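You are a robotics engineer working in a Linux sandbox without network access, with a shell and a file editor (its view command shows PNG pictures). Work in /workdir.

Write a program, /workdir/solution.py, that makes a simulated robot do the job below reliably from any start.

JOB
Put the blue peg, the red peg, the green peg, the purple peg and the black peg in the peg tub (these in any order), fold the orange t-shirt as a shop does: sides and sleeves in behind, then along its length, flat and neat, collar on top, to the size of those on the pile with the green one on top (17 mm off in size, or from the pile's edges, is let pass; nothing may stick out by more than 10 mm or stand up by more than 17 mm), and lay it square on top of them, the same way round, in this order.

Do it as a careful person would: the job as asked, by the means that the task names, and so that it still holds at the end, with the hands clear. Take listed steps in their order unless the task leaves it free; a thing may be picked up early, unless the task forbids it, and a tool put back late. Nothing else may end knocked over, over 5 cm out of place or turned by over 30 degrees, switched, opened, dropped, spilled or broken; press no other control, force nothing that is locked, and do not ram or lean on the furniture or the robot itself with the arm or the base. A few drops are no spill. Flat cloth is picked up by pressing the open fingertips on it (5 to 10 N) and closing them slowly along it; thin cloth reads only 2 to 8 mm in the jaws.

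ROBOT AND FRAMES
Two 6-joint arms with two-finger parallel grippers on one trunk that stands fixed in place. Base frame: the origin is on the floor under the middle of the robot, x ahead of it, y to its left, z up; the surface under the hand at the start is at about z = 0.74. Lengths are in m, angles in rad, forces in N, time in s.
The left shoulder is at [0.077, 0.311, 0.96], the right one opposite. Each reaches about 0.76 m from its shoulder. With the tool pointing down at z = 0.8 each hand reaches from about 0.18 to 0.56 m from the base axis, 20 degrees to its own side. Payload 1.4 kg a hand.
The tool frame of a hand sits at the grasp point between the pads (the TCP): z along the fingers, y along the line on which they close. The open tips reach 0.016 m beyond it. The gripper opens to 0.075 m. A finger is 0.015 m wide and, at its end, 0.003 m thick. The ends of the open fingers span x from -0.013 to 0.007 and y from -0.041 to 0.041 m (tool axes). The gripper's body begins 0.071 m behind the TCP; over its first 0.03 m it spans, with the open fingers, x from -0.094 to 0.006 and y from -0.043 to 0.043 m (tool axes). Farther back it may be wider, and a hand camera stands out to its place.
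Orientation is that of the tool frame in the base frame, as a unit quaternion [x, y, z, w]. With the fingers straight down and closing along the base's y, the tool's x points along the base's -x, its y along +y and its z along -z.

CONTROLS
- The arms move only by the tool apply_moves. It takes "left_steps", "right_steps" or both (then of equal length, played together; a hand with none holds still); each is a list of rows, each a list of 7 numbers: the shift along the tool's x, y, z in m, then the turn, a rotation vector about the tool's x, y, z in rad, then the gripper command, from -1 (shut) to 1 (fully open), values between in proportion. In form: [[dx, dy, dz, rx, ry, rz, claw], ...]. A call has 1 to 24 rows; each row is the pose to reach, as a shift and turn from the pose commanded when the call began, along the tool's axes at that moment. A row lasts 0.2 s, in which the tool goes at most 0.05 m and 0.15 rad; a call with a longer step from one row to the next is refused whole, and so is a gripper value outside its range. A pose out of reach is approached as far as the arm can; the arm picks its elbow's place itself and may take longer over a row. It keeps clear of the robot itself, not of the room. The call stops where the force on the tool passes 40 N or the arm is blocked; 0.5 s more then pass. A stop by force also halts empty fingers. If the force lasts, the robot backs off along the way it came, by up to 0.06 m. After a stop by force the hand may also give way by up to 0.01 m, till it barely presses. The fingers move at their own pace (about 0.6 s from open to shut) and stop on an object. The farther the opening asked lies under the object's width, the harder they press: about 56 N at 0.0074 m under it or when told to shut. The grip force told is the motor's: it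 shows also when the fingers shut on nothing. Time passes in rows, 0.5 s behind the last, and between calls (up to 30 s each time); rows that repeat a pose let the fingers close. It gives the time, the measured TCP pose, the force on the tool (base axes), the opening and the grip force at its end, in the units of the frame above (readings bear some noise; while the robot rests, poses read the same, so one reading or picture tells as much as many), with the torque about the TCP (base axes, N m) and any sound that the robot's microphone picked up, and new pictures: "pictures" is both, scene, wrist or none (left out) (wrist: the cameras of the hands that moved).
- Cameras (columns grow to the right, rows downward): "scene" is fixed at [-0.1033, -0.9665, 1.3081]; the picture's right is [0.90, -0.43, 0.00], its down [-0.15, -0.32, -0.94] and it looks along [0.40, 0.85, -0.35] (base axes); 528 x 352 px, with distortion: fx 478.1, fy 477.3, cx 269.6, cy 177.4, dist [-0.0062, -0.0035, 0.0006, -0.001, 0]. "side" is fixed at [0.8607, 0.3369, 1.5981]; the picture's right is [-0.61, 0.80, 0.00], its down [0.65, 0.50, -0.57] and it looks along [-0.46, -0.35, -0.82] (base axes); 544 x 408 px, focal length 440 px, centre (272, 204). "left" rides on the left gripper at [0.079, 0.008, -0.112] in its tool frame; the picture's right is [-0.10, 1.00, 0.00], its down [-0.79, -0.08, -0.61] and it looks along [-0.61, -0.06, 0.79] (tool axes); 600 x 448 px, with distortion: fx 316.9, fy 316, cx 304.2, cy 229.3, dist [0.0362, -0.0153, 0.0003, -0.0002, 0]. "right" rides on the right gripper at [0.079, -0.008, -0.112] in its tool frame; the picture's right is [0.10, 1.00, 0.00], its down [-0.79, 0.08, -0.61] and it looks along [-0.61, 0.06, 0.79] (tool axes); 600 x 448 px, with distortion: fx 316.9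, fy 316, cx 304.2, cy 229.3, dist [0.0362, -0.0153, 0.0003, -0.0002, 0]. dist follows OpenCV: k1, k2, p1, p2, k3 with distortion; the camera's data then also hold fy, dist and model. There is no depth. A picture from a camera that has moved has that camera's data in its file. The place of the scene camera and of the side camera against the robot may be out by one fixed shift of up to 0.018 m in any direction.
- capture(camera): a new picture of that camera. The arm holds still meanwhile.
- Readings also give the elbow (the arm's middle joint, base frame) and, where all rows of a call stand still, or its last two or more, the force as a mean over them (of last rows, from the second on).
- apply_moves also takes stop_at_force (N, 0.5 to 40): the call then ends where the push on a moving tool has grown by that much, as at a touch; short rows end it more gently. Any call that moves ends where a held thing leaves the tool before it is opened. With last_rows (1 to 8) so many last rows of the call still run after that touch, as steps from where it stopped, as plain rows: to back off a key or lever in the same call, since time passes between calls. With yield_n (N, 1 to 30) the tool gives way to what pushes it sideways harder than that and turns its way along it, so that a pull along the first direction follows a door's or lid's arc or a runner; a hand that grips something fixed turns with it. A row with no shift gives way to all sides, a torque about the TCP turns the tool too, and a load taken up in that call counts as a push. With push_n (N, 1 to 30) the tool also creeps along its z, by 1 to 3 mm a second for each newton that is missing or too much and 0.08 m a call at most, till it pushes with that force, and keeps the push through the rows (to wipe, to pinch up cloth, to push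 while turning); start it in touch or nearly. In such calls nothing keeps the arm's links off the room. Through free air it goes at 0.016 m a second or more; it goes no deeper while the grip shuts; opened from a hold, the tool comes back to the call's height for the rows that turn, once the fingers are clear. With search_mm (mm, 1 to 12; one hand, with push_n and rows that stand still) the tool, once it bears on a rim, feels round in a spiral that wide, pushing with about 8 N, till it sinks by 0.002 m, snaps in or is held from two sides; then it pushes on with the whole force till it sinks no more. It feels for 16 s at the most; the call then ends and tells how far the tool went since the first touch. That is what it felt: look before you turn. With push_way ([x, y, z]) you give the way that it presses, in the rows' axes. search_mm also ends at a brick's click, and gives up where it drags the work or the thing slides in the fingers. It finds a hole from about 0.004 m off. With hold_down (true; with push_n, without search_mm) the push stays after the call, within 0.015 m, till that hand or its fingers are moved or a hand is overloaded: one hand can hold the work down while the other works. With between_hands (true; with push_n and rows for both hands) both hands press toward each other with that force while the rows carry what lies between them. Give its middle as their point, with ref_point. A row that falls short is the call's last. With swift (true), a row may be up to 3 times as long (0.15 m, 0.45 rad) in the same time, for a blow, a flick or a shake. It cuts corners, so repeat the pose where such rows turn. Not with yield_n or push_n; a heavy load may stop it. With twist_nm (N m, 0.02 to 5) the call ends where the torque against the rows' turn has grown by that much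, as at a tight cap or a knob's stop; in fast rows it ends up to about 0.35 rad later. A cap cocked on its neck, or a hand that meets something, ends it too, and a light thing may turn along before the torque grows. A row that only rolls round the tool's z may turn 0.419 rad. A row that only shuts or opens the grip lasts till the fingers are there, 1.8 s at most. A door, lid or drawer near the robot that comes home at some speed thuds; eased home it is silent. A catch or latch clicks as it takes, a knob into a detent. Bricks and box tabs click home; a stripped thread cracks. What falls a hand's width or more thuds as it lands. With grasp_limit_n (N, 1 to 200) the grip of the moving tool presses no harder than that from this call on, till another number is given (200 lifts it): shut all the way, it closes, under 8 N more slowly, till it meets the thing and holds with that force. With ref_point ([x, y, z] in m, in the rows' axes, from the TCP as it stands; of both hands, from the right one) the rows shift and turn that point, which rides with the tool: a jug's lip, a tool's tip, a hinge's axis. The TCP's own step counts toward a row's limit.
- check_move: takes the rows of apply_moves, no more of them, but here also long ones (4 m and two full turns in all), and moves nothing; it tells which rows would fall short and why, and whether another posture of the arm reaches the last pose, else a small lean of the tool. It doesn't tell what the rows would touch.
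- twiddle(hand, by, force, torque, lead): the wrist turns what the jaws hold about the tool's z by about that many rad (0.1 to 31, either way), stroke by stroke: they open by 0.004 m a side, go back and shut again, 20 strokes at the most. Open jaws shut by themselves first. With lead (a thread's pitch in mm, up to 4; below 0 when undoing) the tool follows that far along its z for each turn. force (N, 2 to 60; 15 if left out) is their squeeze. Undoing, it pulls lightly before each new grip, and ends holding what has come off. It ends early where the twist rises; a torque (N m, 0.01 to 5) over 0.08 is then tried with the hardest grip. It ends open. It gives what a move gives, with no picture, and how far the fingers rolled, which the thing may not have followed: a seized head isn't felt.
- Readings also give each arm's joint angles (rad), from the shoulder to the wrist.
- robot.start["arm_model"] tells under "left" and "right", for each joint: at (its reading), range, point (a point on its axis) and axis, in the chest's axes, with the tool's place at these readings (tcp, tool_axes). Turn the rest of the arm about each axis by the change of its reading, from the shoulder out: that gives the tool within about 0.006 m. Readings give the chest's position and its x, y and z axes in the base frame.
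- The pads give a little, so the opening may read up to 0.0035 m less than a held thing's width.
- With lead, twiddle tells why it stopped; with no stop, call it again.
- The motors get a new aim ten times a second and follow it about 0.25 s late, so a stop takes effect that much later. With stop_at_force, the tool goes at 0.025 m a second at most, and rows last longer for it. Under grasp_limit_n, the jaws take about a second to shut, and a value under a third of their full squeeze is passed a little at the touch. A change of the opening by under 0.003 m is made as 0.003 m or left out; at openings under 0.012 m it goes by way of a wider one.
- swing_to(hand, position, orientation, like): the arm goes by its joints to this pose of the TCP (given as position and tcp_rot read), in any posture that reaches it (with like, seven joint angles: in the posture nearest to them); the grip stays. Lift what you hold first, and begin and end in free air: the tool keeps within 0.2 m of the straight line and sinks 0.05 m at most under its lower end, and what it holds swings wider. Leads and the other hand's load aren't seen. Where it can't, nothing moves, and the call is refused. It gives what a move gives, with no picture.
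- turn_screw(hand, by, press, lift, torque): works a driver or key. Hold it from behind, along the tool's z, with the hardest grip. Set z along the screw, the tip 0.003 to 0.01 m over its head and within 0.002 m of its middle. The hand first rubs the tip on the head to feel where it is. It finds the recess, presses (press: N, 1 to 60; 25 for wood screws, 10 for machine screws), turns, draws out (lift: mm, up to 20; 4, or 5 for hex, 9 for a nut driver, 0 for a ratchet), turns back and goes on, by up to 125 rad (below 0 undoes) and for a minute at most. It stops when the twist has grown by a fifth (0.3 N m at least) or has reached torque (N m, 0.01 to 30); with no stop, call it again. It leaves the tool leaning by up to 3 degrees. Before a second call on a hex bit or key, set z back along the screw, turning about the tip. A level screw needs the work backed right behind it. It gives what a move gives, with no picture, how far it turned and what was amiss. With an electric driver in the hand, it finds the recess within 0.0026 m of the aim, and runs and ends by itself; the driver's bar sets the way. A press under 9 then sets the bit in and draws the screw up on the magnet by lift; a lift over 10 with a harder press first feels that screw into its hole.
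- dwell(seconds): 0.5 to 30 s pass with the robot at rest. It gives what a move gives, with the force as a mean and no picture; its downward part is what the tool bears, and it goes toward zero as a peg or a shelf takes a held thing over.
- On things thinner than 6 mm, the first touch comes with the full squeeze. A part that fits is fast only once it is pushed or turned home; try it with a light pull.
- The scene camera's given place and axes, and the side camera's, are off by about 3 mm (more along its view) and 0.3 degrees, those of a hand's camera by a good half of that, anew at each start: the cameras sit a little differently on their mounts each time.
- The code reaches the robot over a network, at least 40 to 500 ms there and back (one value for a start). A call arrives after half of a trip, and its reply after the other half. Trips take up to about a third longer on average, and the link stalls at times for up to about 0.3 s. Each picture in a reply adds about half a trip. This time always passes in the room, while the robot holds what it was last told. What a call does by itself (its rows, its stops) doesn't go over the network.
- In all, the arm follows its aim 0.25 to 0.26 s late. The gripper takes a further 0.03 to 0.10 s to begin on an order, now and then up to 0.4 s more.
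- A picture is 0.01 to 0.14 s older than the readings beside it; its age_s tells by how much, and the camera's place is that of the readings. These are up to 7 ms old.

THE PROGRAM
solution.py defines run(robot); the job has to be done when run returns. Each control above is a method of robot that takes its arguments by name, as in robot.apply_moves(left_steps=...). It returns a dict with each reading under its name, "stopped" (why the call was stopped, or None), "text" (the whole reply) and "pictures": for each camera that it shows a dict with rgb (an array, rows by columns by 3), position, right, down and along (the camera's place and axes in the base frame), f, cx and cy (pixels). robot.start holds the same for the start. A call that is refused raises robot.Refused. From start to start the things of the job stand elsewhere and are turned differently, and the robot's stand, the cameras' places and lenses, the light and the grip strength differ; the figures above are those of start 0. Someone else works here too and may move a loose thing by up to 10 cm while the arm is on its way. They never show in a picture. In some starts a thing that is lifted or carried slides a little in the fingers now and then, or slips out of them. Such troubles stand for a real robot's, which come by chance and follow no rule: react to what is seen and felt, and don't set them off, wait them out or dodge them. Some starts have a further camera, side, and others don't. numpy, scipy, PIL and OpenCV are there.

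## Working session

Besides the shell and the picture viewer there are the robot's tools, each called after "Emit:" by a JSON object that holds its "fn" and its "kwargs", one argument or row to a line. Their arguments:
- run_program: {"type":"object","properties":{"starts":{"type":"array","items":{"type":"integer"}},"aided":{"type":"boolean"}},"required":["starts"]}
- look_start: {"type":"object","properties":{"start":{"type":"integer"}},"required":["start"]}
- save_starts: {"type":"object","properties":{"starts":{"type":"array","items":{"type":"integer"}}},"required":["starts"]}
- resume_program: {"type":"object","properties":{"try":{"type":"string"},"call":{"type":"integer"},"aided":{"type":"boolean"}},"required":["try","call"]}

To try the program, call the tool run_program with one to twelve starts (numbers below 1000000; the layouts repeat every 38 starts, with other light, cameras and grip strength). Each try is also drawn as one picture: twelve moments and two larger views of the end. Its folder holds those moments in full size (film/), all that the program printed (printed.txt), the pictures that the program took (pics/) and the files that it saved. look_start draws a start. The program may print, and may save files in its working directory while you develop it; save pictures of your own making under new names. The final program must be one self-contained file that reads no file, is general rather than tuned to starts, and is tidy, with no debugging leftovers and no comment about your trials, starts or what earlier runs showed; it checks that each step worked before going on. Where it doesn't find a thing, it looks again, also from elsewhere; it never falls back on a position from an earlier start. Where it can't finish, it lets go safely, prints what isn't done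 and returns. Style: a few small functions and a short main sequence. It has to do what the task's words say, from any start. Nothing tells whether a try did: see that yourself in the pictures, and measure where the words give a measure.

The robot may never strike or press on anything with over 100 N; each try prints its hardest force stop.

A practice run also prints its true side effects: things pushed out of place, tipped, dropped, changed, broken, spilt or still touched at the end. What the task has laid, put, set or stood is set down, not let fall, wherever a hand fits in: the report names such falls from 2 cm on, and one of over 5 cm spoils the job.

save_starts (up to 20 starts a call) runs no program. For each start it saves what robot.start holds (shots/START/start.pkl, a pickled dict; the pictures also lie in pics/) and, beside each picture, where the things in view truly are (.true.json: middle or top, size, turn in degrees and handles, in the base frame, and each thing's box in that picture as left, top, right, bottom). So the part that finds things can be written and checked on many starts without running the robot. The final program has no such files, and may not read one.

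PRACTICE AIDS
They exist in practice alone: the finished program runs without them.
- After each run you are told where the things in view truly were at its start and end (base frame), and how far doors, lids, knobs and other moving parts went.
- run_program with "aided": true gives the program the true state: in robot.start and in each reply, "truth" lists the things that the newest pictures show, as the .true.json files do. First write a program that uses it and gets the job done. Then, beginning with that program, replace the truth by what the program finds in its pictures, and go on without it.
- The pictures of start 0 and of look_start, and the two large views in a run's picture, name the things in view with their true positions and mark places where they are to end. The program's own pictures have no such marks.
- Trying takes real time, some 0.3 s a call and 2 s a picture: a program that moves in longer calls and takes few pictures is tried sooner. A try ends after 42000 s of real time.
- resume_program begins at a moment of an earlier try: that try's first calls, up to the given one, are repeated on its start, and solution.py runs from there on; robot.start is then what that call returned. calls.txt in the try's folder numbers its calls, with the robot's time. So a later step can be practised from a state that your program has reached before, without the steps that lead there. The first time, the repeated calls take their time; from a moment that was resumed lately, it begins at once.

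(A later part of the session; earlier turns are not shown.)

```bash
cd /workdir; cat build.sh; wc -l src/*; cat src/a_arm.py src/d_main.py
```

```text
# dev build: sh build.sh x11
(cat src/a_arm.py src/b_see.py src/c_pegs.py src/c_cloth.py; sed 's/^def run(/def job(/' src/d_main.py; cat dev/harness.py dev/$1.py) > solution.py
  341 src/a_arm.py
  276 src/b_see.py
  617 src/c_cloth.py
  172 src/c_pegs.py
   23 src/d_main.py
 1429 total
from contextlib import suppress
from functools import cached_property
from itertools import product, takewhile

import cv2
import numpy as np
from scipy.optimize import least_squares
from scipy.spatial import cKDTree
from scipy.spatial.transform import Rotation

rad = np.radians
UP = np.array([0.0, 0.0, 1.0])
TABLE = 0.74
TRAVEL = 0.85                                   # fingertips at this height clear everything on the table
OPEN = 0.075
TIP = np.array([-0.003, 0.0, 0.016])            # middle of the fingertips, from the TCP
EYE = np.array([0.082, 0.0, -0.128])            # hand camera, from the fingertips
WRIST = np.array([-0.041, 0.0, -0.1823])        # where the last two axes meet, from the fingertips
HAND = np.array([EYE, [0.045, 0, -0.14], WRIST, [0, 0.055, -0.1], [0, -0.055, -0.1], [-0.08, 0.04, -0.1], [-0.08, -0.04, -0.1]])
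BULK = np.array([0.028, 0.015, 0.045, 0.018, 0.018, 0.018, 0.018])     # radii of balls round the hand's points
LINKS = 0.264, 0.2522, 0.0739                   # upper arm, forearm and wrist
CROOK = 0.2402                                  # the elbow's reading when the arm is straight
JOINTS = [0, 1, 3, 4, 5, 6]                     # the readings that belong to real joints
DEAD_BAND = rad([0.3, 1.25, 1.05, 1.25, 0.75, 1.05])   # how far friction makes each joint trail
STIFFNESS = np.array([80.0, 80.0, 80.0, 10.0, 10.0, 10.0])


class Failed(Exception):
    """A step that cannot be finished."""


# ---------------------------------------------------------------- geometry

def rot(v):
    return cv2.Rodrigues(np.asarray(v, float))[0]


def rotvec(R):
    return Rotation.from_matrix(R).as_rotvec()


def heading(a):
    return np.array([np.cos(a), np.sin(a), 0.0])


def angle(v):
    return np.arctan2(v[1], v[0])


def wrap(a, period=2 * np.pi):
    return (a + period / 2) % period - period / 2


def at(p, z):
    return np.array([p[0], p[1], z])


def blend(R0, R1, share):
    return R0 @ rot(share * rotvec(R0.T @ R1))


def pointing(yaw, tilt=0.0, side=0.0, spin=0.0):
    """Fingers down, closing across the heading yaw. Tilt swings the tips along it, side to its left,
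    and spin turns the hand to the left about its fingers."""
    return rot(yaw * UP) @ rot([side, 0, 0]) @ rot([0, -tilt, 0]) @ rot(spin * UP) @ np.diag([-1.0, 1.0, -1.0])


def placed(pose, points, z=TABLE):
    """Points given in the frame of a pose (x, y, yaw), in the base frame."""
    points = np.asarray(points, float)
    return at(pose, z) + points[..., :1] * heading(pose[2]) + points[..., 1:2] * heading(pose[2] + np.pi / 2)


def local(pose, points):
    """Base points in the frame of a pose: along its heading, and to the left of it."""
    d = np.asarray(points)[..., :2] - np.asarray(pose[:2])
    return np.stack([d @ heading(pose[2])[:2], d @ heading(pose[2] + np.pi / 2)[:2]], -1)


def box_distance(points, pose, size, top):
    """How far points are from a box that stands on the table."""
    beyond = np.c_[np.abs(local(pose, points)) - np.asarray(size) / 2, points[:, 2] - top]
    return np.linalg.norm(np.maximum(beyond, 0), axis=1)


# ---------------------------------------------------------------- arms

class Arm:
    """Kinematics and planning of one arm. Poses are those of the fingertips; planned steps wait in a queue."""

    def __init__(self, start, name, obstacles):
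        model, chest = start["arm_model"][name], np.array(start["chest position"])
        self.name, self.side, self.obstacles = name, 1 if name == "left" else -1, obstacles
        self.home = np.array(model["at"])[JOINTS]
        self.limits = np.array(model["range"])[JOINTS]
        self.limits[2] = 0.3, 2.9
        self.points = np.array(model["point"])[JOINTS] + chest
        self.axes = np.array(model["axis"])[JOINTS]
        self.axes /= np.linalg.norm(self.axes, axis=1, keepdims=True)
        self.tcp = np.array(model["tcp"]) + chest
        self.frame = Rotation.from_matrix(np.array(model["tool_axes"]).T).as_matrix()
        self.errors, self.shift = np.zeros(15), np.zeros(3)
        self.usual = self.solve(at(self.points[0] + [0.36, 0, 0], TABLE), pointing(0))
        self.white = table_colour(start["pictures"][name]["rgb"])
        self.read(start)
        self.sync()
        self.gap = OPEN

    def read(self, reply):
        self.q = np.array(reply[self.name + "_joint angles"])[JOINTS]
        self.opening = reply[self.name + "_opening"]
        self.reading = (np.array(reply[self.name + "_position"]),
                        Rotation.from_quat(reply[self.name + "_tcp_rot"]).as_matrix())

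    def sync(self):
        """Plans on from where the arm is."""
        self.command, self.aim, self.wanted = self.reading, self.q, self.q
        self.trail, self.bias, self.queue = np.zeros(6), np.zeros(6), []

    def correct(self, errors):
        """Takes joint offsets (6), the camera's mount (6) and the fingertips' error in the usual posture (3)."""
        self.errors = errors
        self.shift = self.chain(self.usual)[0] - self.chain(self.usual + errors[:6])[0] + errors[12:]

    def chain(self, q):
        """Fingertip position and orientation as the robot reckons them, and how each joint raises the tips."""
        R, t, points, axes = np.eye(3), np.zeros(3), np.empty((6, 3)), np.empty((6, 3))
        for j in range(6):
            points[j], axes[j] = R @ self.points[j] + t, R @ self.axes[j]
            turn = rot(self.axes[j] * (q[j] - self.home[j]))
            t = t + R @ (self.points[j] - turn @ self.points[j])
            R = R @ turn
        tip = R @ (self.tcp + self.frame @ TIP) + t
        return tip, R @ self.frame, axes[:, 0] * (tip - points)[:, 1] - axes[:, 1] * (tip - points)[:, 0]

    def corrected(self, q):
        tip, R, _ = self.chain(q + self.errors[:6])
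        return tip + self.shift, R

    def pose(self):
        return self.corrected(self.q)

    def goal(self):
        return self.corrected(self.aim)

    def bearing(self, p):
        return angle(np.asarray(p)[:2] - self.points[0, :2])

    def span(self, p):
        return np.linalg.norm(np.asarray(p)[:2] - self.points[0, :2])

    def solve(self, p, R, margin=0.03):
        """Joint angles for a pose, or None if it is out of reach."""
        wrist, (upper, fore, last) = p - self.shift + R @ WRIST, LINKS
        waist = self.bearing(wrist)
        R = rot(-waist * UP) @ R
        pitch, sway = np.arctan2(R[0, 2], R[2, 2]) % (2 * np.pi), -np.arcsin(R[1, 2])
        out = self.span(wrist) - self.span(self.points[1]) - last * np.sin(pitch)
        up = wrist[2] - self.points[1, 2] - last * np.cos(pitch)
        elbow = np.arccos(np.clip((out ** 2 + up ** 2 - upper ** 2 - fore ** 2) / (2 * upper * fore), -1, 1))
        shoulder = np.arctan2(out, up) - np.arctan2(fore * np.sin(elbow), upper + fore * np.cos(elbow))
        roll = angle((rot([0, pitch, 0]) @ rot([sway, 0, 0])).T @ R[:, 0])
        waist, sway, roll = np.sign(self.axes[0, 2]) * np.array([waist, sway, roll])
        q = np.array([waist, shoulder, elbow + CROOK, pitch - shoulder - elbow - CROOK, sway + np.pi / 2, roll]) - self.errors[:6]
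        inside = (q > self.limits[:, 0] + margin) & (q < self.limits[:, 1] - margin)
        return q if inside.all() and elbow > 0.2 + 3 * margin else None

    def clear(self, p, R):
        """Whether the hand's body and camera keep off the table, the trunk and the known things."""
        balls = p + HAND @ R.T
        gaps = [box_distance(balls, *box) for box in self.obstacles.values()]
        return (np.min([balls[:, 2] - TABLE, *gaps], 0) > BULK).all()

    def reaches(self, p, R):
        return self.solve(p, R, margin=0.08) is not None and self.clear(p, R)

    def step(self, p, R, gap=None, press=0.0):
        """Plans one step; at either end of its reach the hand leans as it needs."""
        for lean in rad(sorted(range(30, -31, -2), key=abs)):
            q = self.solve(p, rot(lean * heading(self.bearing(p) - np.pi / 2)) @ R, margin=0.05)
            if q is not None:
                self.aim = q
                return self.stay(1, gap, press)
        raise Failed(f"the place {np.round(p, 2)} is out of the {self.name} arm's reach")

    def stay(self, count=1, gap=None, press=0.0):
        self.gap = self.gap if gap is None else gap
        self.queue += [(self.aim, self.gap, press)] * count
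        return self

    def line(self, p, R=None, gap=None, press=0.0, pace=0.03):
        """Plans a straight line from the last planned pose."""
        p0, R0 = self.goal()
        turn = rotvec(R0.T @ (R0 if R is None else R))
        count = int(max(np.linalg.norm(p - p0) / pace, np.linalg.norm(turn) / 0.11) - 0.01) + 1
        for s in np.arange(1, count + 1) / count:
            self.step(p0 + s * (p - p0), R0 @ rot(s * turn), gap, press)
        return self

    def swing(self, p, R, gap=None, pace=0.04):
        """Plans a way through joint space that neither sags nor comes near the trunk."""
        q0, q1, p0 = self.aim, self.solve(p, R), self.goal()[0]
        if q1 is None:
            return self.step(p, R)
        self.bias = np.zeros(6)
        count = int(max(np.linalg.norm(p - p0), np.abs(q1 - q0).max() * 0.3) / pace) + 1
        for s in np.arange(1, count) / count:
            self.aim = q0 + s * (q1 - q0)
            tip, frame = self.goal()
            tip[2] = max(tip[2], p0[2] + s * (p[2] - p0[2]))
            places = [tip + out * heading(self.bearing(tip)) for out in np.arange(0, 0.15, 0.005)]
            places = [c for c in places if self.clear(c, frame)][:1]
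            if places and self.solve(places[0], frame) is not None:
                self.aim = self.solve(places[0], frame)
            self.stay(1, gap)
        return self.step(p, R, gap)

    def above(self, p, R):
        """A place over p at travelling height, drawn back or out as far as the arm needs."""
        places = [at(p, max(p[2], TRAVEL)) + out * heading(self.bearing(p)) for out in sorted(np.arange(-0.1, 0.1, 0.01), key=abs)]
        return next((c for c in places if self.reaches(c, R)), p)

    def trim(self):
        """Changes the joints' lead so that those that came to rest off their aim go on to it, or back."""
        error, lead = self.aim - self.q, DEAD_BAND * self.trail + self.bias
        pull = self.aim + lead - self.q
        off = np.abs(error) > rad([0.1, 0.15, 0.15, 0.3, 0.3, 0.6])
        lead = np.where(off, np.where(error * pull > 0, lead + error, -0.6 * pull), lead)
        self.trail = np.where(off, np.sign(error), self.trail)
        self.bias = np.clip(lead - DEAD_BAND * self.trail, -rad(2), rad(2))
        return self.stay()

    def order(self, q, gap, press):
        """The TCP command for a step; it leads the joints by their friction and adds the wanted downward push."""
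        self.trail = np.clip(self.trail + (q - self.wanted) / rad(0.25), -1, 1)
        self.wanted = q
        lead = DEAD_BAND * self.trail + self.bias - press * self.chain(q)[2] / STIFFNESS
        tip, R, _ = self.chain(np.clip(q + lead, self.limits[:, 0] + 0.005, self.limits[:, 1] - 0.005))
        return tip - R @ TIP, R, 2 * gap / OPEN - 1


class Rig:
    """Both arms and their cameras."""

    def __init__(self, robot):
        self.robot, self.reply = robot, robot.start
        self.obstacles = {"trunk": ((0, 0, 0), (0.35, 1.04), 0.865), "shoulders": ((0, 0, 0), (0.24, 0.9), 1.05)}
        self.left, self.right = self.arms = [Arm(robot.start, name, self.obstacles) for name in ("left", "right")]

    def read(self, reply):
        self.reply = reply
        for arm in self.arms:
            arm.read(reply)
        return reply

    def rows(self, arms):
        """Empties the arms' queues into rows of commands, one for each arm, that are short enough to play."""
        rows = [[(*arm.command, None) for arm in arms]]
        for i in range(max(len(arm.queue) for arm in arms)):
            pairs = [(last, arm.order(*arm.queue[min(i, len(arm.queue) - 1)])) for arm, last in zip(arms, rows[-1])]
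            count = 1 + int(max(max(np.linalg.norm(b[0] - a[0]) / 0.049, np.linalg.norm(rotvec(a[1].T @ b[1])) / 0.148)
                                for a, b in pairs))
            for s in np.arange(1, count + 1) / count:
                rows.append([(a[0] + s * (b[0] - a[0]), blend(a[1], b[1], s), b[2]) for a, b in pairs])
        for arm in arms:
            arm.queue = []
        return rows[1:]

    def play(self):
        """Plays what is planned for both arms together; tells whether it ran to its end."""
        arms = [arm for arm in self.arms if arm.queue]
        rows = self.rows(arms) if arms else []
        while rows:
            part, rows, call = rows[:24], rows[24:], {}
            for k, arm in enumerate(arms):
                p0, R0 = arm.command
                call[arm.name + "_steps"] = [[*(R0.T @ (p - p0)).tolist(), *rotvec(R0.T @ R).tolist(), float(claw)]
                                             for p, R, claw in (row[k] for row in part)]
                arm.command = part[-1][k][:2]
            reply = self.read(self.robot.apply_moves(**call))
            astray = any(np.linalg.norm(arm.reading[0] - arm.command[0]) > 0.07 for arm in arms)
            if reply["stopped"] or "out of reach" in reply["text"] or astray:
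                self.anchor(self.arms if reply["stopped"] else arms)
                return False
        return True

    def anchor(self, arms):
        """After a move that fell short, makes the pose that was reached the commanded one."""
        reply = self.reply
        for arm in arms:
            arm.sync()
        for arm in arms:
            with suppress(self.robot.Refused):
                self.read(self.robot.swing_to(hand=arm.name, position=reply[arm.name + "_position"],
                                              orientation=reply[arm.name + "_tcp_rot"], like=reply[arm.name + "_joint angles"]))

    def settle(self, *arms, within=0.002):
        """Plays the plan and works off what friction has left of the way, with the hands in free air."""
        done = self.play()
        for _ in range(3):
            for arm in arms:
                if done and np.linalg.norm(arm.pose()[0] - arm.goal()[0]) > within:
                    arm.trim()
            done = done and self.play()
        return done

    def go(self, arm, p, R, gap=None):
        """Takes the hand to a pose by a way that clears the things on the table."""
        for _ in range(2):
            if arm.goal()[0][2] < TABLE + 0.025:
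                arm.line(arm.goal()[0] + 0.03 * UP)
            if arm.goal()[0][2] < TRAVEL - 0.01:
                arm.line(arm.above(*arm.goal()), pace=0.04)
            arm.swing(arm.above(p, R), R, gap)
            if p[2] < TRAVEL:
                arm.line(p)
            if not self.play() or np.abs(arm.q - arm.aim).max() < rad(4):
                return
            note(self, "ASTRAY", np.degrees(arm.q - arm.aim))
            self.anchor([arm])

    def park(self, arm):
        place = np.array([0.28, 0.3 if arm is self.left else -0.42, 1.0])
        if np.linalg.norm(arm.goal()[0] - place) > 0.01:
            self.go(arm, place, pointing(0, rad(5)), OPEN)

    def look(self, arm):
        return Picture(self.robot.capture(camera=arm.name)["pictures"][arm.name], arm)

    def overlook(self, arm, target, height, yaw, gap=None):
        """A picture of a place from as straight above as the arm can, the picture's down about along yaw.
        With a thing in the hand the elbow stays well bent, where its reading can be trusted."""
        out, bent = arm.bearing(target), rad(55) * (arm.gap == 0 and gap is None)
        ways = product(np.arange(-0.2, 0.5, 0.025), (0, 0.3, 0.6), height * np.array([1, 0.94, 0.88, 0.8]))
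        for back, share, high in sorted(ways, key=lambda w: abs(w[0]) + 0.2 * w[1] - 2.5 * w[2]):
            R = rot(-np.arctan2(back, high) * heading(out + np.pi / 2)) @ pointing(yaw + share * wrap(out - yaw), rad(-22))
            p = at(target, TABLE + high) - back * heading(out) - R @ EYE
            if arm.reaches(p, R) and arm.solve(p, R)[2] > bent:
                self.go(arm, p, R, gap)
                break
        return self.look(arm)


# ---------------------------------------------------------------- the job

def run(robot):
    rig = Rig(robot)
    to_do = ["put the pegs in the tub", "fold the t-shirt", "lay it square on the pile"]
    try:
        rig.park(rig.left)
        shirt = find_shirt(rig)
        clear_pegs(rig, shirt)
        to_do.pop(0)
        packet, edge = fold_shirt(rig, shirt)
        save(rig, "packet", packet=packet, edge=edge)
        to_do.pop(0)
        stack(rig, packet, edge)
    except (Failed, robot.Refused) as reason:
        note(rig, "NOT DONE", to_do, reason)
        print(f"Not done: {'; '.join(to_do)} ({reason}).")
    with suppress(Failed, robot.Refused):
        put_down(rig)
        for arm in rig.arms:
            rig.park(arm)
```

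```bash
cd /workdir; cat src/c_cloth.py | head -420
```

```text
# ---------------------------------------------------------------- handling cloth

PACKET = np.array([0.229, 0.189])
PILE_TOP = TABLE + 0.042
NARROW = 0.016                                  # with this opening the fingers hide little of a picture
BESIDE = 0.007                                  # how far beside an edge the outer fingertip is set down
THIN, THICK = 0.034, 0.042                      # openings for pinching an edge of the shirt, and the fold across it


def retry(step, times=3):
    """Repeats a step that fails."""
    for _ in range(times - 1):
        try:
            return step()
        except Failed as e:
            note(None, "RETRY", e)
    return step()


def stance(arm, p, yaw, side=0, tilt=0, least=-25):
    """The hand's orientation nearest to a wanted one (in degrees) with which it reaches a place and the air above it."""
    options = [(abs(t - tilt - 1) + 2 * abs(turn) + 1.5 * abs(lean), t, turn, lean)
               for t, turn, lean in product(range(least, 56, 5), (0, -12, 12, -25, 25), (0, -10, 10, -20, 20, -35, 35))]
    for _, t, turn, lean in sorted(options):
        R = pointing(yaw + rad(turn), rad(t), rad(side + lean))
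        if arm.reaches(p, R) and arm.reaches(p + 0.02 * UP - 0.02 * R[:, 2], R):
            return R
    raise Failed(f"the place {np.round(p[:2], 2)} is out of the {arm.name} arm's reach")


def hover(rig, arm, p, R, z):
    """The shirt's outline, taken to lie at the height z, from just above a place that the hand is going to touch."""
    p = p + 0.03 * UP - 0.03 * R[:, 2]
    if box_distance(p[None], *rig.obstacles["tub"])[0] < 0.07:
        p[2] = RIM + 0.018
    rig.go(arm, p, R, OPEN)
    pic = rig.look(arm)
    return pic.ground(pic.cloth, z)


def touch(rig, hands, gap, press, rise):
    """Sets the open fingertips of one hand or both down from a small height and presses them on."""
    for arm, (p, R) in hands.items():
        if np.linalg.norm(arm.goal()[0] - p) > 0.12:
            rig.go(arm, p + (rise + 0.015) * UP - 0.02 * R[:, 2], R, gap)
    for arm, (p, R) in hands.items():
        arm.line(p + rise * UP, R, gap, pace=0.02)
    rig.settle(*hands)
    for arm, (p, R) in hands.items():
        arm.line(p, R, pace=0.008).stay(press=press)
    rig.play()
    for arm in hands:
        note(rig, "touch", arm=arm, snap=len(hands) > 1)


def holding(arms, least=0.0008):
    return all(least < arm.opening < 0.015 for arm in arms)


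def let_go(rig, arms, onward, gap=0.02, sweep=0.025):
    """Opens the fingers and strokes what they held flat."""
    for arm in arms:
        p = arm.goal()[0]
        arm.line(p + 0.004 * onward, gap=gap).line(p + 0.008 * onward).line(p + sweep * onward + 0.006 * UP, pace=0.01)
        arm.line(p + (sweep + 0.005) * onward + 0.04 * UP)
    rig.play()


def put_down(rig):
    """Lowers whatever the hands still hold, and opens them."""
    for arm in rig.arms:
        p = arm.goal()[0]
        if arm.gap == 0 and arm.opening > 0.0008:
            tops = [box[2] for box in rig.obstacles.values() if box[2] < TRAVEL and box_distance(at(p, 0)[None], *box)[0] < 0.03]
            with suppress(Failed):
                arm.line(at(p, max([TABLE, *tops]) + 0.02), pace=0.015)
    rig.play()
    for arm in rig.arms:
        if arm.gap == 0:
            arm.stay(3, gap=0.04)
    rig.play()


def pinch(rig, hands, inward, gap, rise, least):
    """Pinches edges up: one fingertip goes down beside the edge and closes on the other, which holds the cloth.
    Gives how much farther in than meant each hand came down."""
    across = {arm: at(R[:, 1], 0) * np.sign(R[:, 1] @ inward) for arm, (_, R) in hands.items()}
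    inner = {arm: edge + (gap - BESIDE) * across[arm] for arm, (edge, _) in hands.items()}
    touch(rig, {arm: (inner[arm] - gap / 2 * across[arm], hands[arm][1]) for arm in hands}, gap, 4.3, rise)
    deeper = {arm: (arm.pose()[0] - arm.goal()[0]) @ inward for arm in hands}
    for i, width in enumerate([*np.linspace(gap, 0.013, int((gap - 0.013) / 0.007) + 2)[1:], 0, 0, 0]):
        for arm in hands:
            arm.step(inner[arm] - max(width / 2, 0.002) * across[arm], hands[arm][1], width, 4.3 - 0.4 * (i % 2))
    done = rig.play()
    for arm in hands:
        note(rig, "shut", arm=arm, snap=len(hands) > 1)
    if not (done and holding(hands, least)):
        let_go(rig, hands, -inward * done)
        raise Failed("the shirt could not be pinched")
    return deeper


def drag(rig, start, end, spot, z, press):
    """Presses the open fingertips on a spot of a thing and slides that from one pose to another; gives the pose aimed at."""
    arm, turn, options = rig.right, end[2] - start[2], []
    first, last = placed(start, spot, z), placed(end, spot, z)

    def tilts(p, yaw):
        return [t for t in rad(sorted(range(-25, 56, 5), key=abs))
                if arm.reaches(p, pointing(yaw, t)) and arm.reaches(p + 0.03 * UP, pointing(yaw, t))]

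    for off in rad(np.arange(-60, 61, 12)):
        yaw = (arm.bearing(first) + arm.bearing(last) - turn) / 2 + off
        options += [(abs(a) + abs(b) + 0.1 * abs(off), yaw, a, b) for a, b in product(tilts(first, yaw)[:1], tilts(last, yaw + turn)[:1])]
    if abs(turn) > 1 and min(options, default=[1])[0] > 0.6:
        return drag(rig, start, np.r_[end[:2], start[2] + turn / 3], spot, z, press)
    if not options:
        raise Failed(f"the way from {np.round(start[:2], 2)} to {np.round(end[:2], 2)} is out of reach")
    _, yaw, a, b = min(options)
    touch(rig, {arm: (first, pointing(yaw, a))}, OPEN, press, 0.016 if z < TABLE + 0.01 else 0.03)
    target = arm.pose()[0] + last - first
    for s in np.linspace(0, 1, int(max(np.linalg.norm(last - first) / 0.012, abs(turn) / 0.08)) + 2)[1:]:
        arm.step(placed(start + s * (end - start), spot, z), pointing(yaw + 1.025 * s * turn, a + s * (b - a)), press=press)
    arm.stay(press=0.9 * press)
    done = rig.play()
    for _ in range(3):
        note(rig, "dragged", target - arm.pose()[0], arm=arm)
        short = at(target - arm.pose()[0], 0)
        if not done or np.linalg.norm(short) < 0.02:
            break
        arm.line(arm.goal()[0] + short, press=press, pace=0.008)
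        done = rig.play()
    here = at(arm.pose()[0], z)
    arm.line(here).line(here + 0.03 * UP)
    rig.play()
    return end


class Hold:
    """Both hands pinch the end of the folded shirt that lies away from its collar."""

    def __init__(self, rig, pose, outline, gap, offsets=None):
        """With the hands' known offsets the grips are set square to the shirt; without, they follow its edge."""
        self.rig, self.offsets = rig, {}
        end, ahead, hands, grips = np.percentile(outline[:, 0], 3), heading(pose[2]), {}, {}

        def grip(points, side):
            v = max(edge_at(points, end + 0.05, side) - 0.022, 0.058)
            return median(points[(np.abs(side * points[:, 1] - v) < 0.012) & (np.abs(points[:, 0] - end) < 0.04), 0]), side * v

        self.tilt = 25 if grip(outline, 1)[1] - grip(outline, -1)[1] > 0.132 else 30
        for arm in (rig.right, rig.left):
            side = self.side(arm, pose)
            u, v = grip(outline, side)
            p = placed(pose, (u, v), TABLE + 0.005)
            R = self.facing(arm, p + 0.012 * ahead, pose, 4)
            seen = placed(pose, grip(local(pose, hover(rig, arm, p + 0.012 * ahead + 0.006 * UP, R, p[2])), side), p[2])
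            note(rig, "grip", arm.name, np.array([u, v]), "offset", seen - p)
            if np.linalg.norm(seen - p) > 0.04:
                raise Failed("the shirt has moved")
            grips[arm], self.offsets[arm], hands[arm] = (u, side * v), seen - p, (seen, R)
        if offsets:
            along = {arm: (p - offsets[arm]) @ ahead for arm, (p, _) in hands.items()}
            hands = {arm: (p + (np.mean([*along.values()]) - along[arm]) * ahead, R) for arm, (p, R) in hands.items()}
            grips = {arm: (np.mean([u for u, _ in grips.values()]), v) for arm, (_, v) in grips.items()}
        deeper = pinch(rig, hands, ahead, gap, 0.024, 0.002)
        self.grips = {arm: (u + gap - BESIDE + deeper[arm], v) for arm, (u, v) in grips.items()}
        self.u = np.mean([u for u, _ in self.grips.values()])
        note(rig, "deeper", np.array([*deeper.values()]))

    @staticmethod
    def side(arm, frame):
        return arm.side * np.sign(np.cos(frame[2]))

    def facing(self, arm, p, frame, lean):
        """The hand points to the shirt's middle line, leaning out of the other hand's way."""
        side = self.side(arm, frame)
        return stance(arm, p, frame[2] - side * np.pi / 2, side * lean, self.tilt, self.tilt)

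    def poses(self, frame, u, z, slope):
        """The hands' poses at a place along a frame and a height, with the cloth hanging from them at a slope in degrees."""
        cos, sin = heading(rad(slope))[:2]
        places = {arm: placed(frame, (u + (depth - self.u) * cos, self.side(arm, frame) * v), z - (depth - self.u) * sin) + self.offsets[arm]
                  for arm, (depth, v) in self.grips.items()}
        return {arm: (p, self.facing(arm, p, frame, 5 + 17 * cos)) for arm, p in places.items()}

    def reaches(self, frame, *way):
        with suppress(Failed):
            return self.poses(frame, *way)

    def carry(self, frame, *ways, again=True):
        """Takes the hands through some (place along a frame, height, slope)."""
        for way in ways:
            ends = self.poses(frame, *way)
            count = int(max(np.linalg.norm(p - arm.goal()[0]) for arm, (p, _) in ends.items()) / 0.016) + 1
            for arm, (p, R) in ends.items():
                p0, R0 = arm.goal()
                for s in np.arange(1, count + 1) / count:
                    arm.step(p0 + s * (p - p0), blend(R0, R, s))
        done = self.rig.play()
        for arm in self.grips:
            note(self.rig, "carried", done, arm=arm, snap=True)
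        if not holding(self.grips):
            raise Failed("the shirt slipped out of a hand")
        if not done and again:
            self.carry(frame, ways[-1], again=False)

    def lift(self, frame, *way):
        """Lifts the end a little; if it slips, puts it back."""
        low = {arm: arm.goal() for arm in self.grips}
        try:
            self.carry(frame, way)
        except Failed:
            for arm, (p, R) in low.items():
                arm.line(p + 0.005 * UP, R, pace=0.015)
            let_go(self.rig, self.grips, -heading(frame[2]))
            raise


# ---------------------------------------------------------------- folding the shirt

ALONG, LINES = (0.02, 0.34), (0.087, 0.088)     # the side folds: distances from the hem, and from the middle line
CUFF = np.array([0.295, 0.245])                 # where the sleeve's corner lies once the hem's corner is folded in
RIM_POINTS = np.vstack([np.linspace(a, b, int(np.linalg.norm(b - a) / 0.005) + 2) for a, b in zip(OUTLINE, np.roll(OUTLINE, -1, 0))])


def see_shirt(rig, shirt, known):
    """The shirt's pose, found by a known part of its outline, and its whole outline in that frame."""
    rig.park(rig.left)
    for _ in range(3):
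        pics = [rig.overlook(rig.right, placed(shirt, (0.22, 0.11 * side)), 0.39, -side * rad(75), NARROW) for side in (1, -1)]
        points = merged(*(pic.ground(pic.cloth, TABLE + 0.004) for pic in pics), shirt)
        before, shirt = shirt, align(known, points, shirt)
        note(rig, "shirt", shirt, shirt - before, pics=pics)
        if np.linalg.norm(shirt[:2] - before[:2]) < 0.04:
            break
    return shirt, local(shirt, points)


def room(rig, points):
    return min(box_distance(points, *rig.obstacles[name]).min() for name in ("pile", "tub"))


def bring_near(rig, shirt, outline, edge, awkward):
    """Slides the shirt, as far as there is room, to where it is least awkward; gives its new pose, or None if it stays."""
    rim = placed(shirt, outline[::15])
    hem, least = min(rim[:, 0]), min(0.04, room(rig, rim))

    def cost(shift):
        overhang = max(min(edge + 0.01, hem), 0.265) - hem - shift[0]
        return (max(awkward(shift), 0) + 0.2 * np.linalg.norm(shift) + 0.015 * shift.any()
                + 3 * max(overhang, 0) + 3 * max(least - room(rig, rim + shift), 0))

    shift = min((np.array([x, y, 0]) / 100 for x, y in product(range(-12, 10), range(-14, 21))), key=cost)
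    note(rig, "slide", shift, "edge", edge, "room", room(rig, rim), room(rig, rim + shift), "far", awkward(0 * shift), awkward(shift))
    if not shift.any():
        return None
    right, left = edge_at(outline, 0.13, -1), edge_at(outline, 0.13, 1)
    way = local((0, 0, shirt[2]), shift / np.linalg.norm(shift))
    lead = min(0.15, ((left + right) / 2 - 0.06) / (abs(way[1]) + 1e-6))
    return drag(rig, shirt, shirt + shift, (0.23, 0.4 * (left - right)) + lead * way, CLOTH, 3.0)


def fold_corner(rig, shirt, side, guess, corner, lines, attempt):
    """Pinches the outline near a guess and lays it over the fold line, as the given corner of the open shirt or as it lies."""
    arm, inward = rig.right, -side * heading(shirt[2] + np.pi / 2)
    outward, within, along, lands, slack = ((135, 0.04, 0.02, 0.02, 0.01) if guess[0] < 0.07 else
                                            (76, 0.035 if corner is None else 0.07, -0.003, -0.011, 0.006))
    guess = placed(shirt, np.multiply(guess, [1, side]), CLOTH)
    points = hover(rig, arm, guess, stance(arm, guess + 0.015 * inward, shirt[2], -4 * side), CLOTH)
    points = points[np.linalg.norm(points - guess, axis=1) < within]
    if len(points) < 10:
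        raise Failed("a corner of the shirt is not where it should be")
    seen = points[np.argsort(points @ heading(shirt[2] + side * rad(outward)))[-3:]].mean(0)
    corner = local(shirt, seen) * [1, side] if corner is None else corner
    line = np.interp(corner[0], ALONG, lines)
    note(rig, "corner", side, corner, "line", line, "off", local(shirt, seen) - local(shirt, guess))
    place = at(seen, TABLE + 0.002) + along * heading(shirt[2])
    R0 = stance(arm, place + 0.012 * inward, shirt[2], -4 * side, (0, 0, -8, 8)[attempt % 4])
    pinch(rig, {arm: (place, R0)}, inward, THIN, 0.016, 0.0015 if attempt < 2 else 0.0008)
    start, flap = arm.goal()[0], max(corner[1] + BESIDE - THIN - line, 0.015)
    floor = np.clip(arm.pose()[0][2] - 0.003, TABLE, TABLE + 0.012)
    end = placed(shirt, (corner[0] + lands, side * (line - flap + slack)), floor + (0.02 if side > 0 and flap > 0.1 else 0.012))
    R1 = stance(arm, end, shirt[2], 15 * side)
    for a in np.linspace(0, np.pi, int(np.linalg.norm(end - start) / 0.015) + 2)[1:]:
        share = 0.3 * (1 - np.cos(a)) + 0.4 * a / np.pi
        arm.line(start + share * (end - start) + 0.7 * flap * np.sin(a) * UP, blend(R0, R1, share))
    if not rig.play() and holding([arm]):
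        arm.line(end, R1, pace=0.015)
        rig.play()
    note(rig, "laid", arm=arm)
    let_go(rig, [arm], inward)


def sticking_out(outline, side, lines):
    """What is left to fold on one side, as (where it lies, which corner of the open shirt it is, if known)."""
    points = outline * [1, side]
    out = points[points[:, 1] > np.interp(points[:, 0], ALONG, lines) + 0.03]
    sleeve = out[out[:, 0] > 0.2]
    if len(out) < 15:
        return []
    if (np.linalg.norm(out - HALF[0], axis=1) < 0.015).any() and (sleeve[:, 1] > 0.22).any():
        return [(HALF[0], HALF[0]), (CUFF, HALF[3])]
    tip = sleeve[sleeve[:, 1].argmax()] if len(sleeve) > 15 else out[(out @ [-0.4, 1]).argmax()]
    return [(tip, HALF[0] if tip[0] < 0.07 else HALF[3] if tip[1] > 0.2 else None)]


def fold_side(rig, shirt, outline, side, edge):
    """Folds one side and its sleeve in, then whatever still sticks out; the second side makes up the width."""
    lines, sleeves = np.array(LINES), [(0.32, 0.25), (0.32, 0.25 * side)]
    known = RIM_POINTS[RIM_POINTS[:, 1] > -0.04] if side < 0 else outline[outline[:, 1] < 0.06]

    def awkward(shift):
        far = max(rig.right.span(p + shift) for p in placed(shirt, sleeves)) - 0.63
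        return max(far, 0) + 3 * max(0.045 - room(rig, placed(shirt, [CUFF * [1, side]]) + shift), 0)

    moved = bring_near(rig, shirt, outline, edge, awkward)
    if moved is not None:
        shirt, outline = see_shirt(rig, moved, known)
    if side > 0:
        off = np.array([edge_at(outline, 0.07, -1), edge_at(outline, 0.31, -1)]) - lines + [0, 0.003]
        lines -= np.clip(0.65 * off, -0.015, 0.012)
        note(rig, "right edge off", off)
    for attempt in range(7):
        jobs = sticking_out(outline, side, lines)
        if not jobs:
            return shirt, outline
        try:
            for job in jobs:
                fold_corner(rig, shirt, side, *job, lines, attempt)
        except Failed as e:
            note(rig, "RETRY", e)
        shirt, outline = see_shirt(rig, shirt, known)
    raise Failed("a side of the shirt would not stay folded in")


def centred(shirt, outline):
    """The frame along the middle of the shirt with its sides folded, and the outline in it."""
    stations = np.array([0.04, 0.13, 0.22, 0.31, 0.39])
    right, left = (np.array([edge_at(outline, u, side) for u in stations]) for side in (-1, 1))
    slope, middle = np.polyfit(stations, (left - right) / 2, 1)
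    note(None, "strip", right, left, "length", np.percentile(outline[:, 0], [3, 99.5]))
    return np.r_[placed(shirt, (0, middle))[:2], shirt[2] + slope], local((0, middle, slope), outline)


def fold_length(rig, strip, outline, edge):
    """Lifts the hem with both hands, which draws the shirt nearer, and lays it on the shoulders; gives the packet's rough pose."""
    fold = max(edge + 0.04, 0.27)
    moved = bring_near(rig, strip, outline, edge, lambda shift: rig.left.span((fold + 0.17, strip[1] + shift[1] + 0.07)) - 0.58)

    def take():
        pose, rim = centred(*see_shirt(rig, strip if moved is None else moved, outline))
        hold = Hold(rig, pose, rim, THIN)
        hold.lift(pose, hold.u + 0.015, TABLE + 0.07, 60)
        return pose, rim, hold

    strip, outline, hold = retry(take)
    back = hold.u + fold - 0.04 - strip[0]
    hold.carry(strip, (back, TABLE + 0.27, 85))
    hold.carry(strip, (back + 0.015, TABLE + 0.19, 95), (back + 0.08, TABLE + 0.168, 115), (back + 0.14, TABLE + 0.12, 140))
    pic = rig.look(rig.right)
    guess = np.r_[placed(strip, (fold - 0.21 - strip[0], -0.008))[:2], strip[2]]
    points = pic.ground(pic.cloth, TABLE + 0.004) - hold.offsets[rig.right]
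    collar = outline[(outline[:, 0] > 0.41) & (np.abs(outline[:, 1]) < 0.07)]
    base = align(collar, points[local(guess, points)[:, 0] > 0.36], guess, 0.013)
    note(rig, "base", local(guess, placed(base, (0.4, 0))) - (0.4, 0), base[2] - guess[2], pics=[pic])
    end = 0.445 - hold.u
    hold.carry(np.r_[placed(base, (0, 0.009))[:2], base[2]], (end - 0.02, TABLE + 0.055, 165), (end, TABLE + 0.025, 180))
    rig.settle(*rig.arms, within=0.004)
    let_go(rig, rig.arms, heading(base[2]))
    return np.r_[placed(base, (0.34, 0))[:2], base[2]]


def fold_shirt(rig, shirt):
    """Folds the sides in and the hem up; gives the folded shirt's pose and the table's near edge."""
    find_pile(rig, placed(shirt, [(0.17, -0.42), (0.17, -0.55), (0.0, -0.45), (0.33, -0.45)]))
    shirt, outline = see_shirt(rig, shirt, RIM_POINTS)
    edge = table_edge(rig.overlook(rig.right, shirt, 0.35, rad(-80)), shirt)
    for side in (-1, 1):
        shirt, outline = fold_side(rig, shirt, outline, side, edge)
    save(rig, "strip", shirt=shirt, outline=outline, edge=edge)
    packet, size, _ = see_packet(rig, fold_length(rig, shirt, outline, edge), TABLE)
    if np.abs(size - PACKET).max() > 0.04:
        raise Failed(f"the folded shirt measures {np.round(size, 3)} m")
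    return packet, edge


# ---------------------------------------------------------------- onto the pile

AROUND = np.array([[0, 0.2, 0], [0, -0.2, 0], [0.15, 0, 0]])


def find_pile(rig, places):
    """The pose of the pile's top shirt, from straight above it."""
    def see(pic):
        patch = max(pic.blobs("green", 1500), key=len, default=None)
        if patch is not None and see_pile(pic) is None:
            pic = rig.overlook(rig.right, pic.ground(patch, PILE_TOP).mean(0), 0.4, -np.pi / 2, NARROW)
        return see_pile(pic)

    rig.obstacles.pop("pile", None)
    pile = search(rig, rig.right, "pile with the green t-shirt", see, places)
    again = see_pile(rig.overlook(rig.right, pile, 0.4, pile[2] - np.pi / 2, NARROW))
    pile = pile if again is None else again
    rig.obstacles["pile"] = pile, PACKET, PILE_TOP
    note(rig, "pile", pile, truth="green")
    return pile


def see_packet(rig, guess, z):
    """Pose (middle, heading to the collar), size and outline of the folded shirt that lies on the height z."""
    def see(pic):
        patches = [(pic, pixels) for pixels in pic.blobs("orange", 4000) if len(pixels) > 100]
        return min(patches, key=lambda patch: np.linalg.norm(local(guess, pic.ground(patch[1], z).mean(0))), default=None)

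    rig.park(rig.left)
    for _ in range(3):
        pic = rig.overlook(rig.right, guess, 0.355 + z - TABLE, wrap(guess[2], np.pi) + (np.pi / 2 if z == TABLE else -np.pi / 2), NARROW)
```

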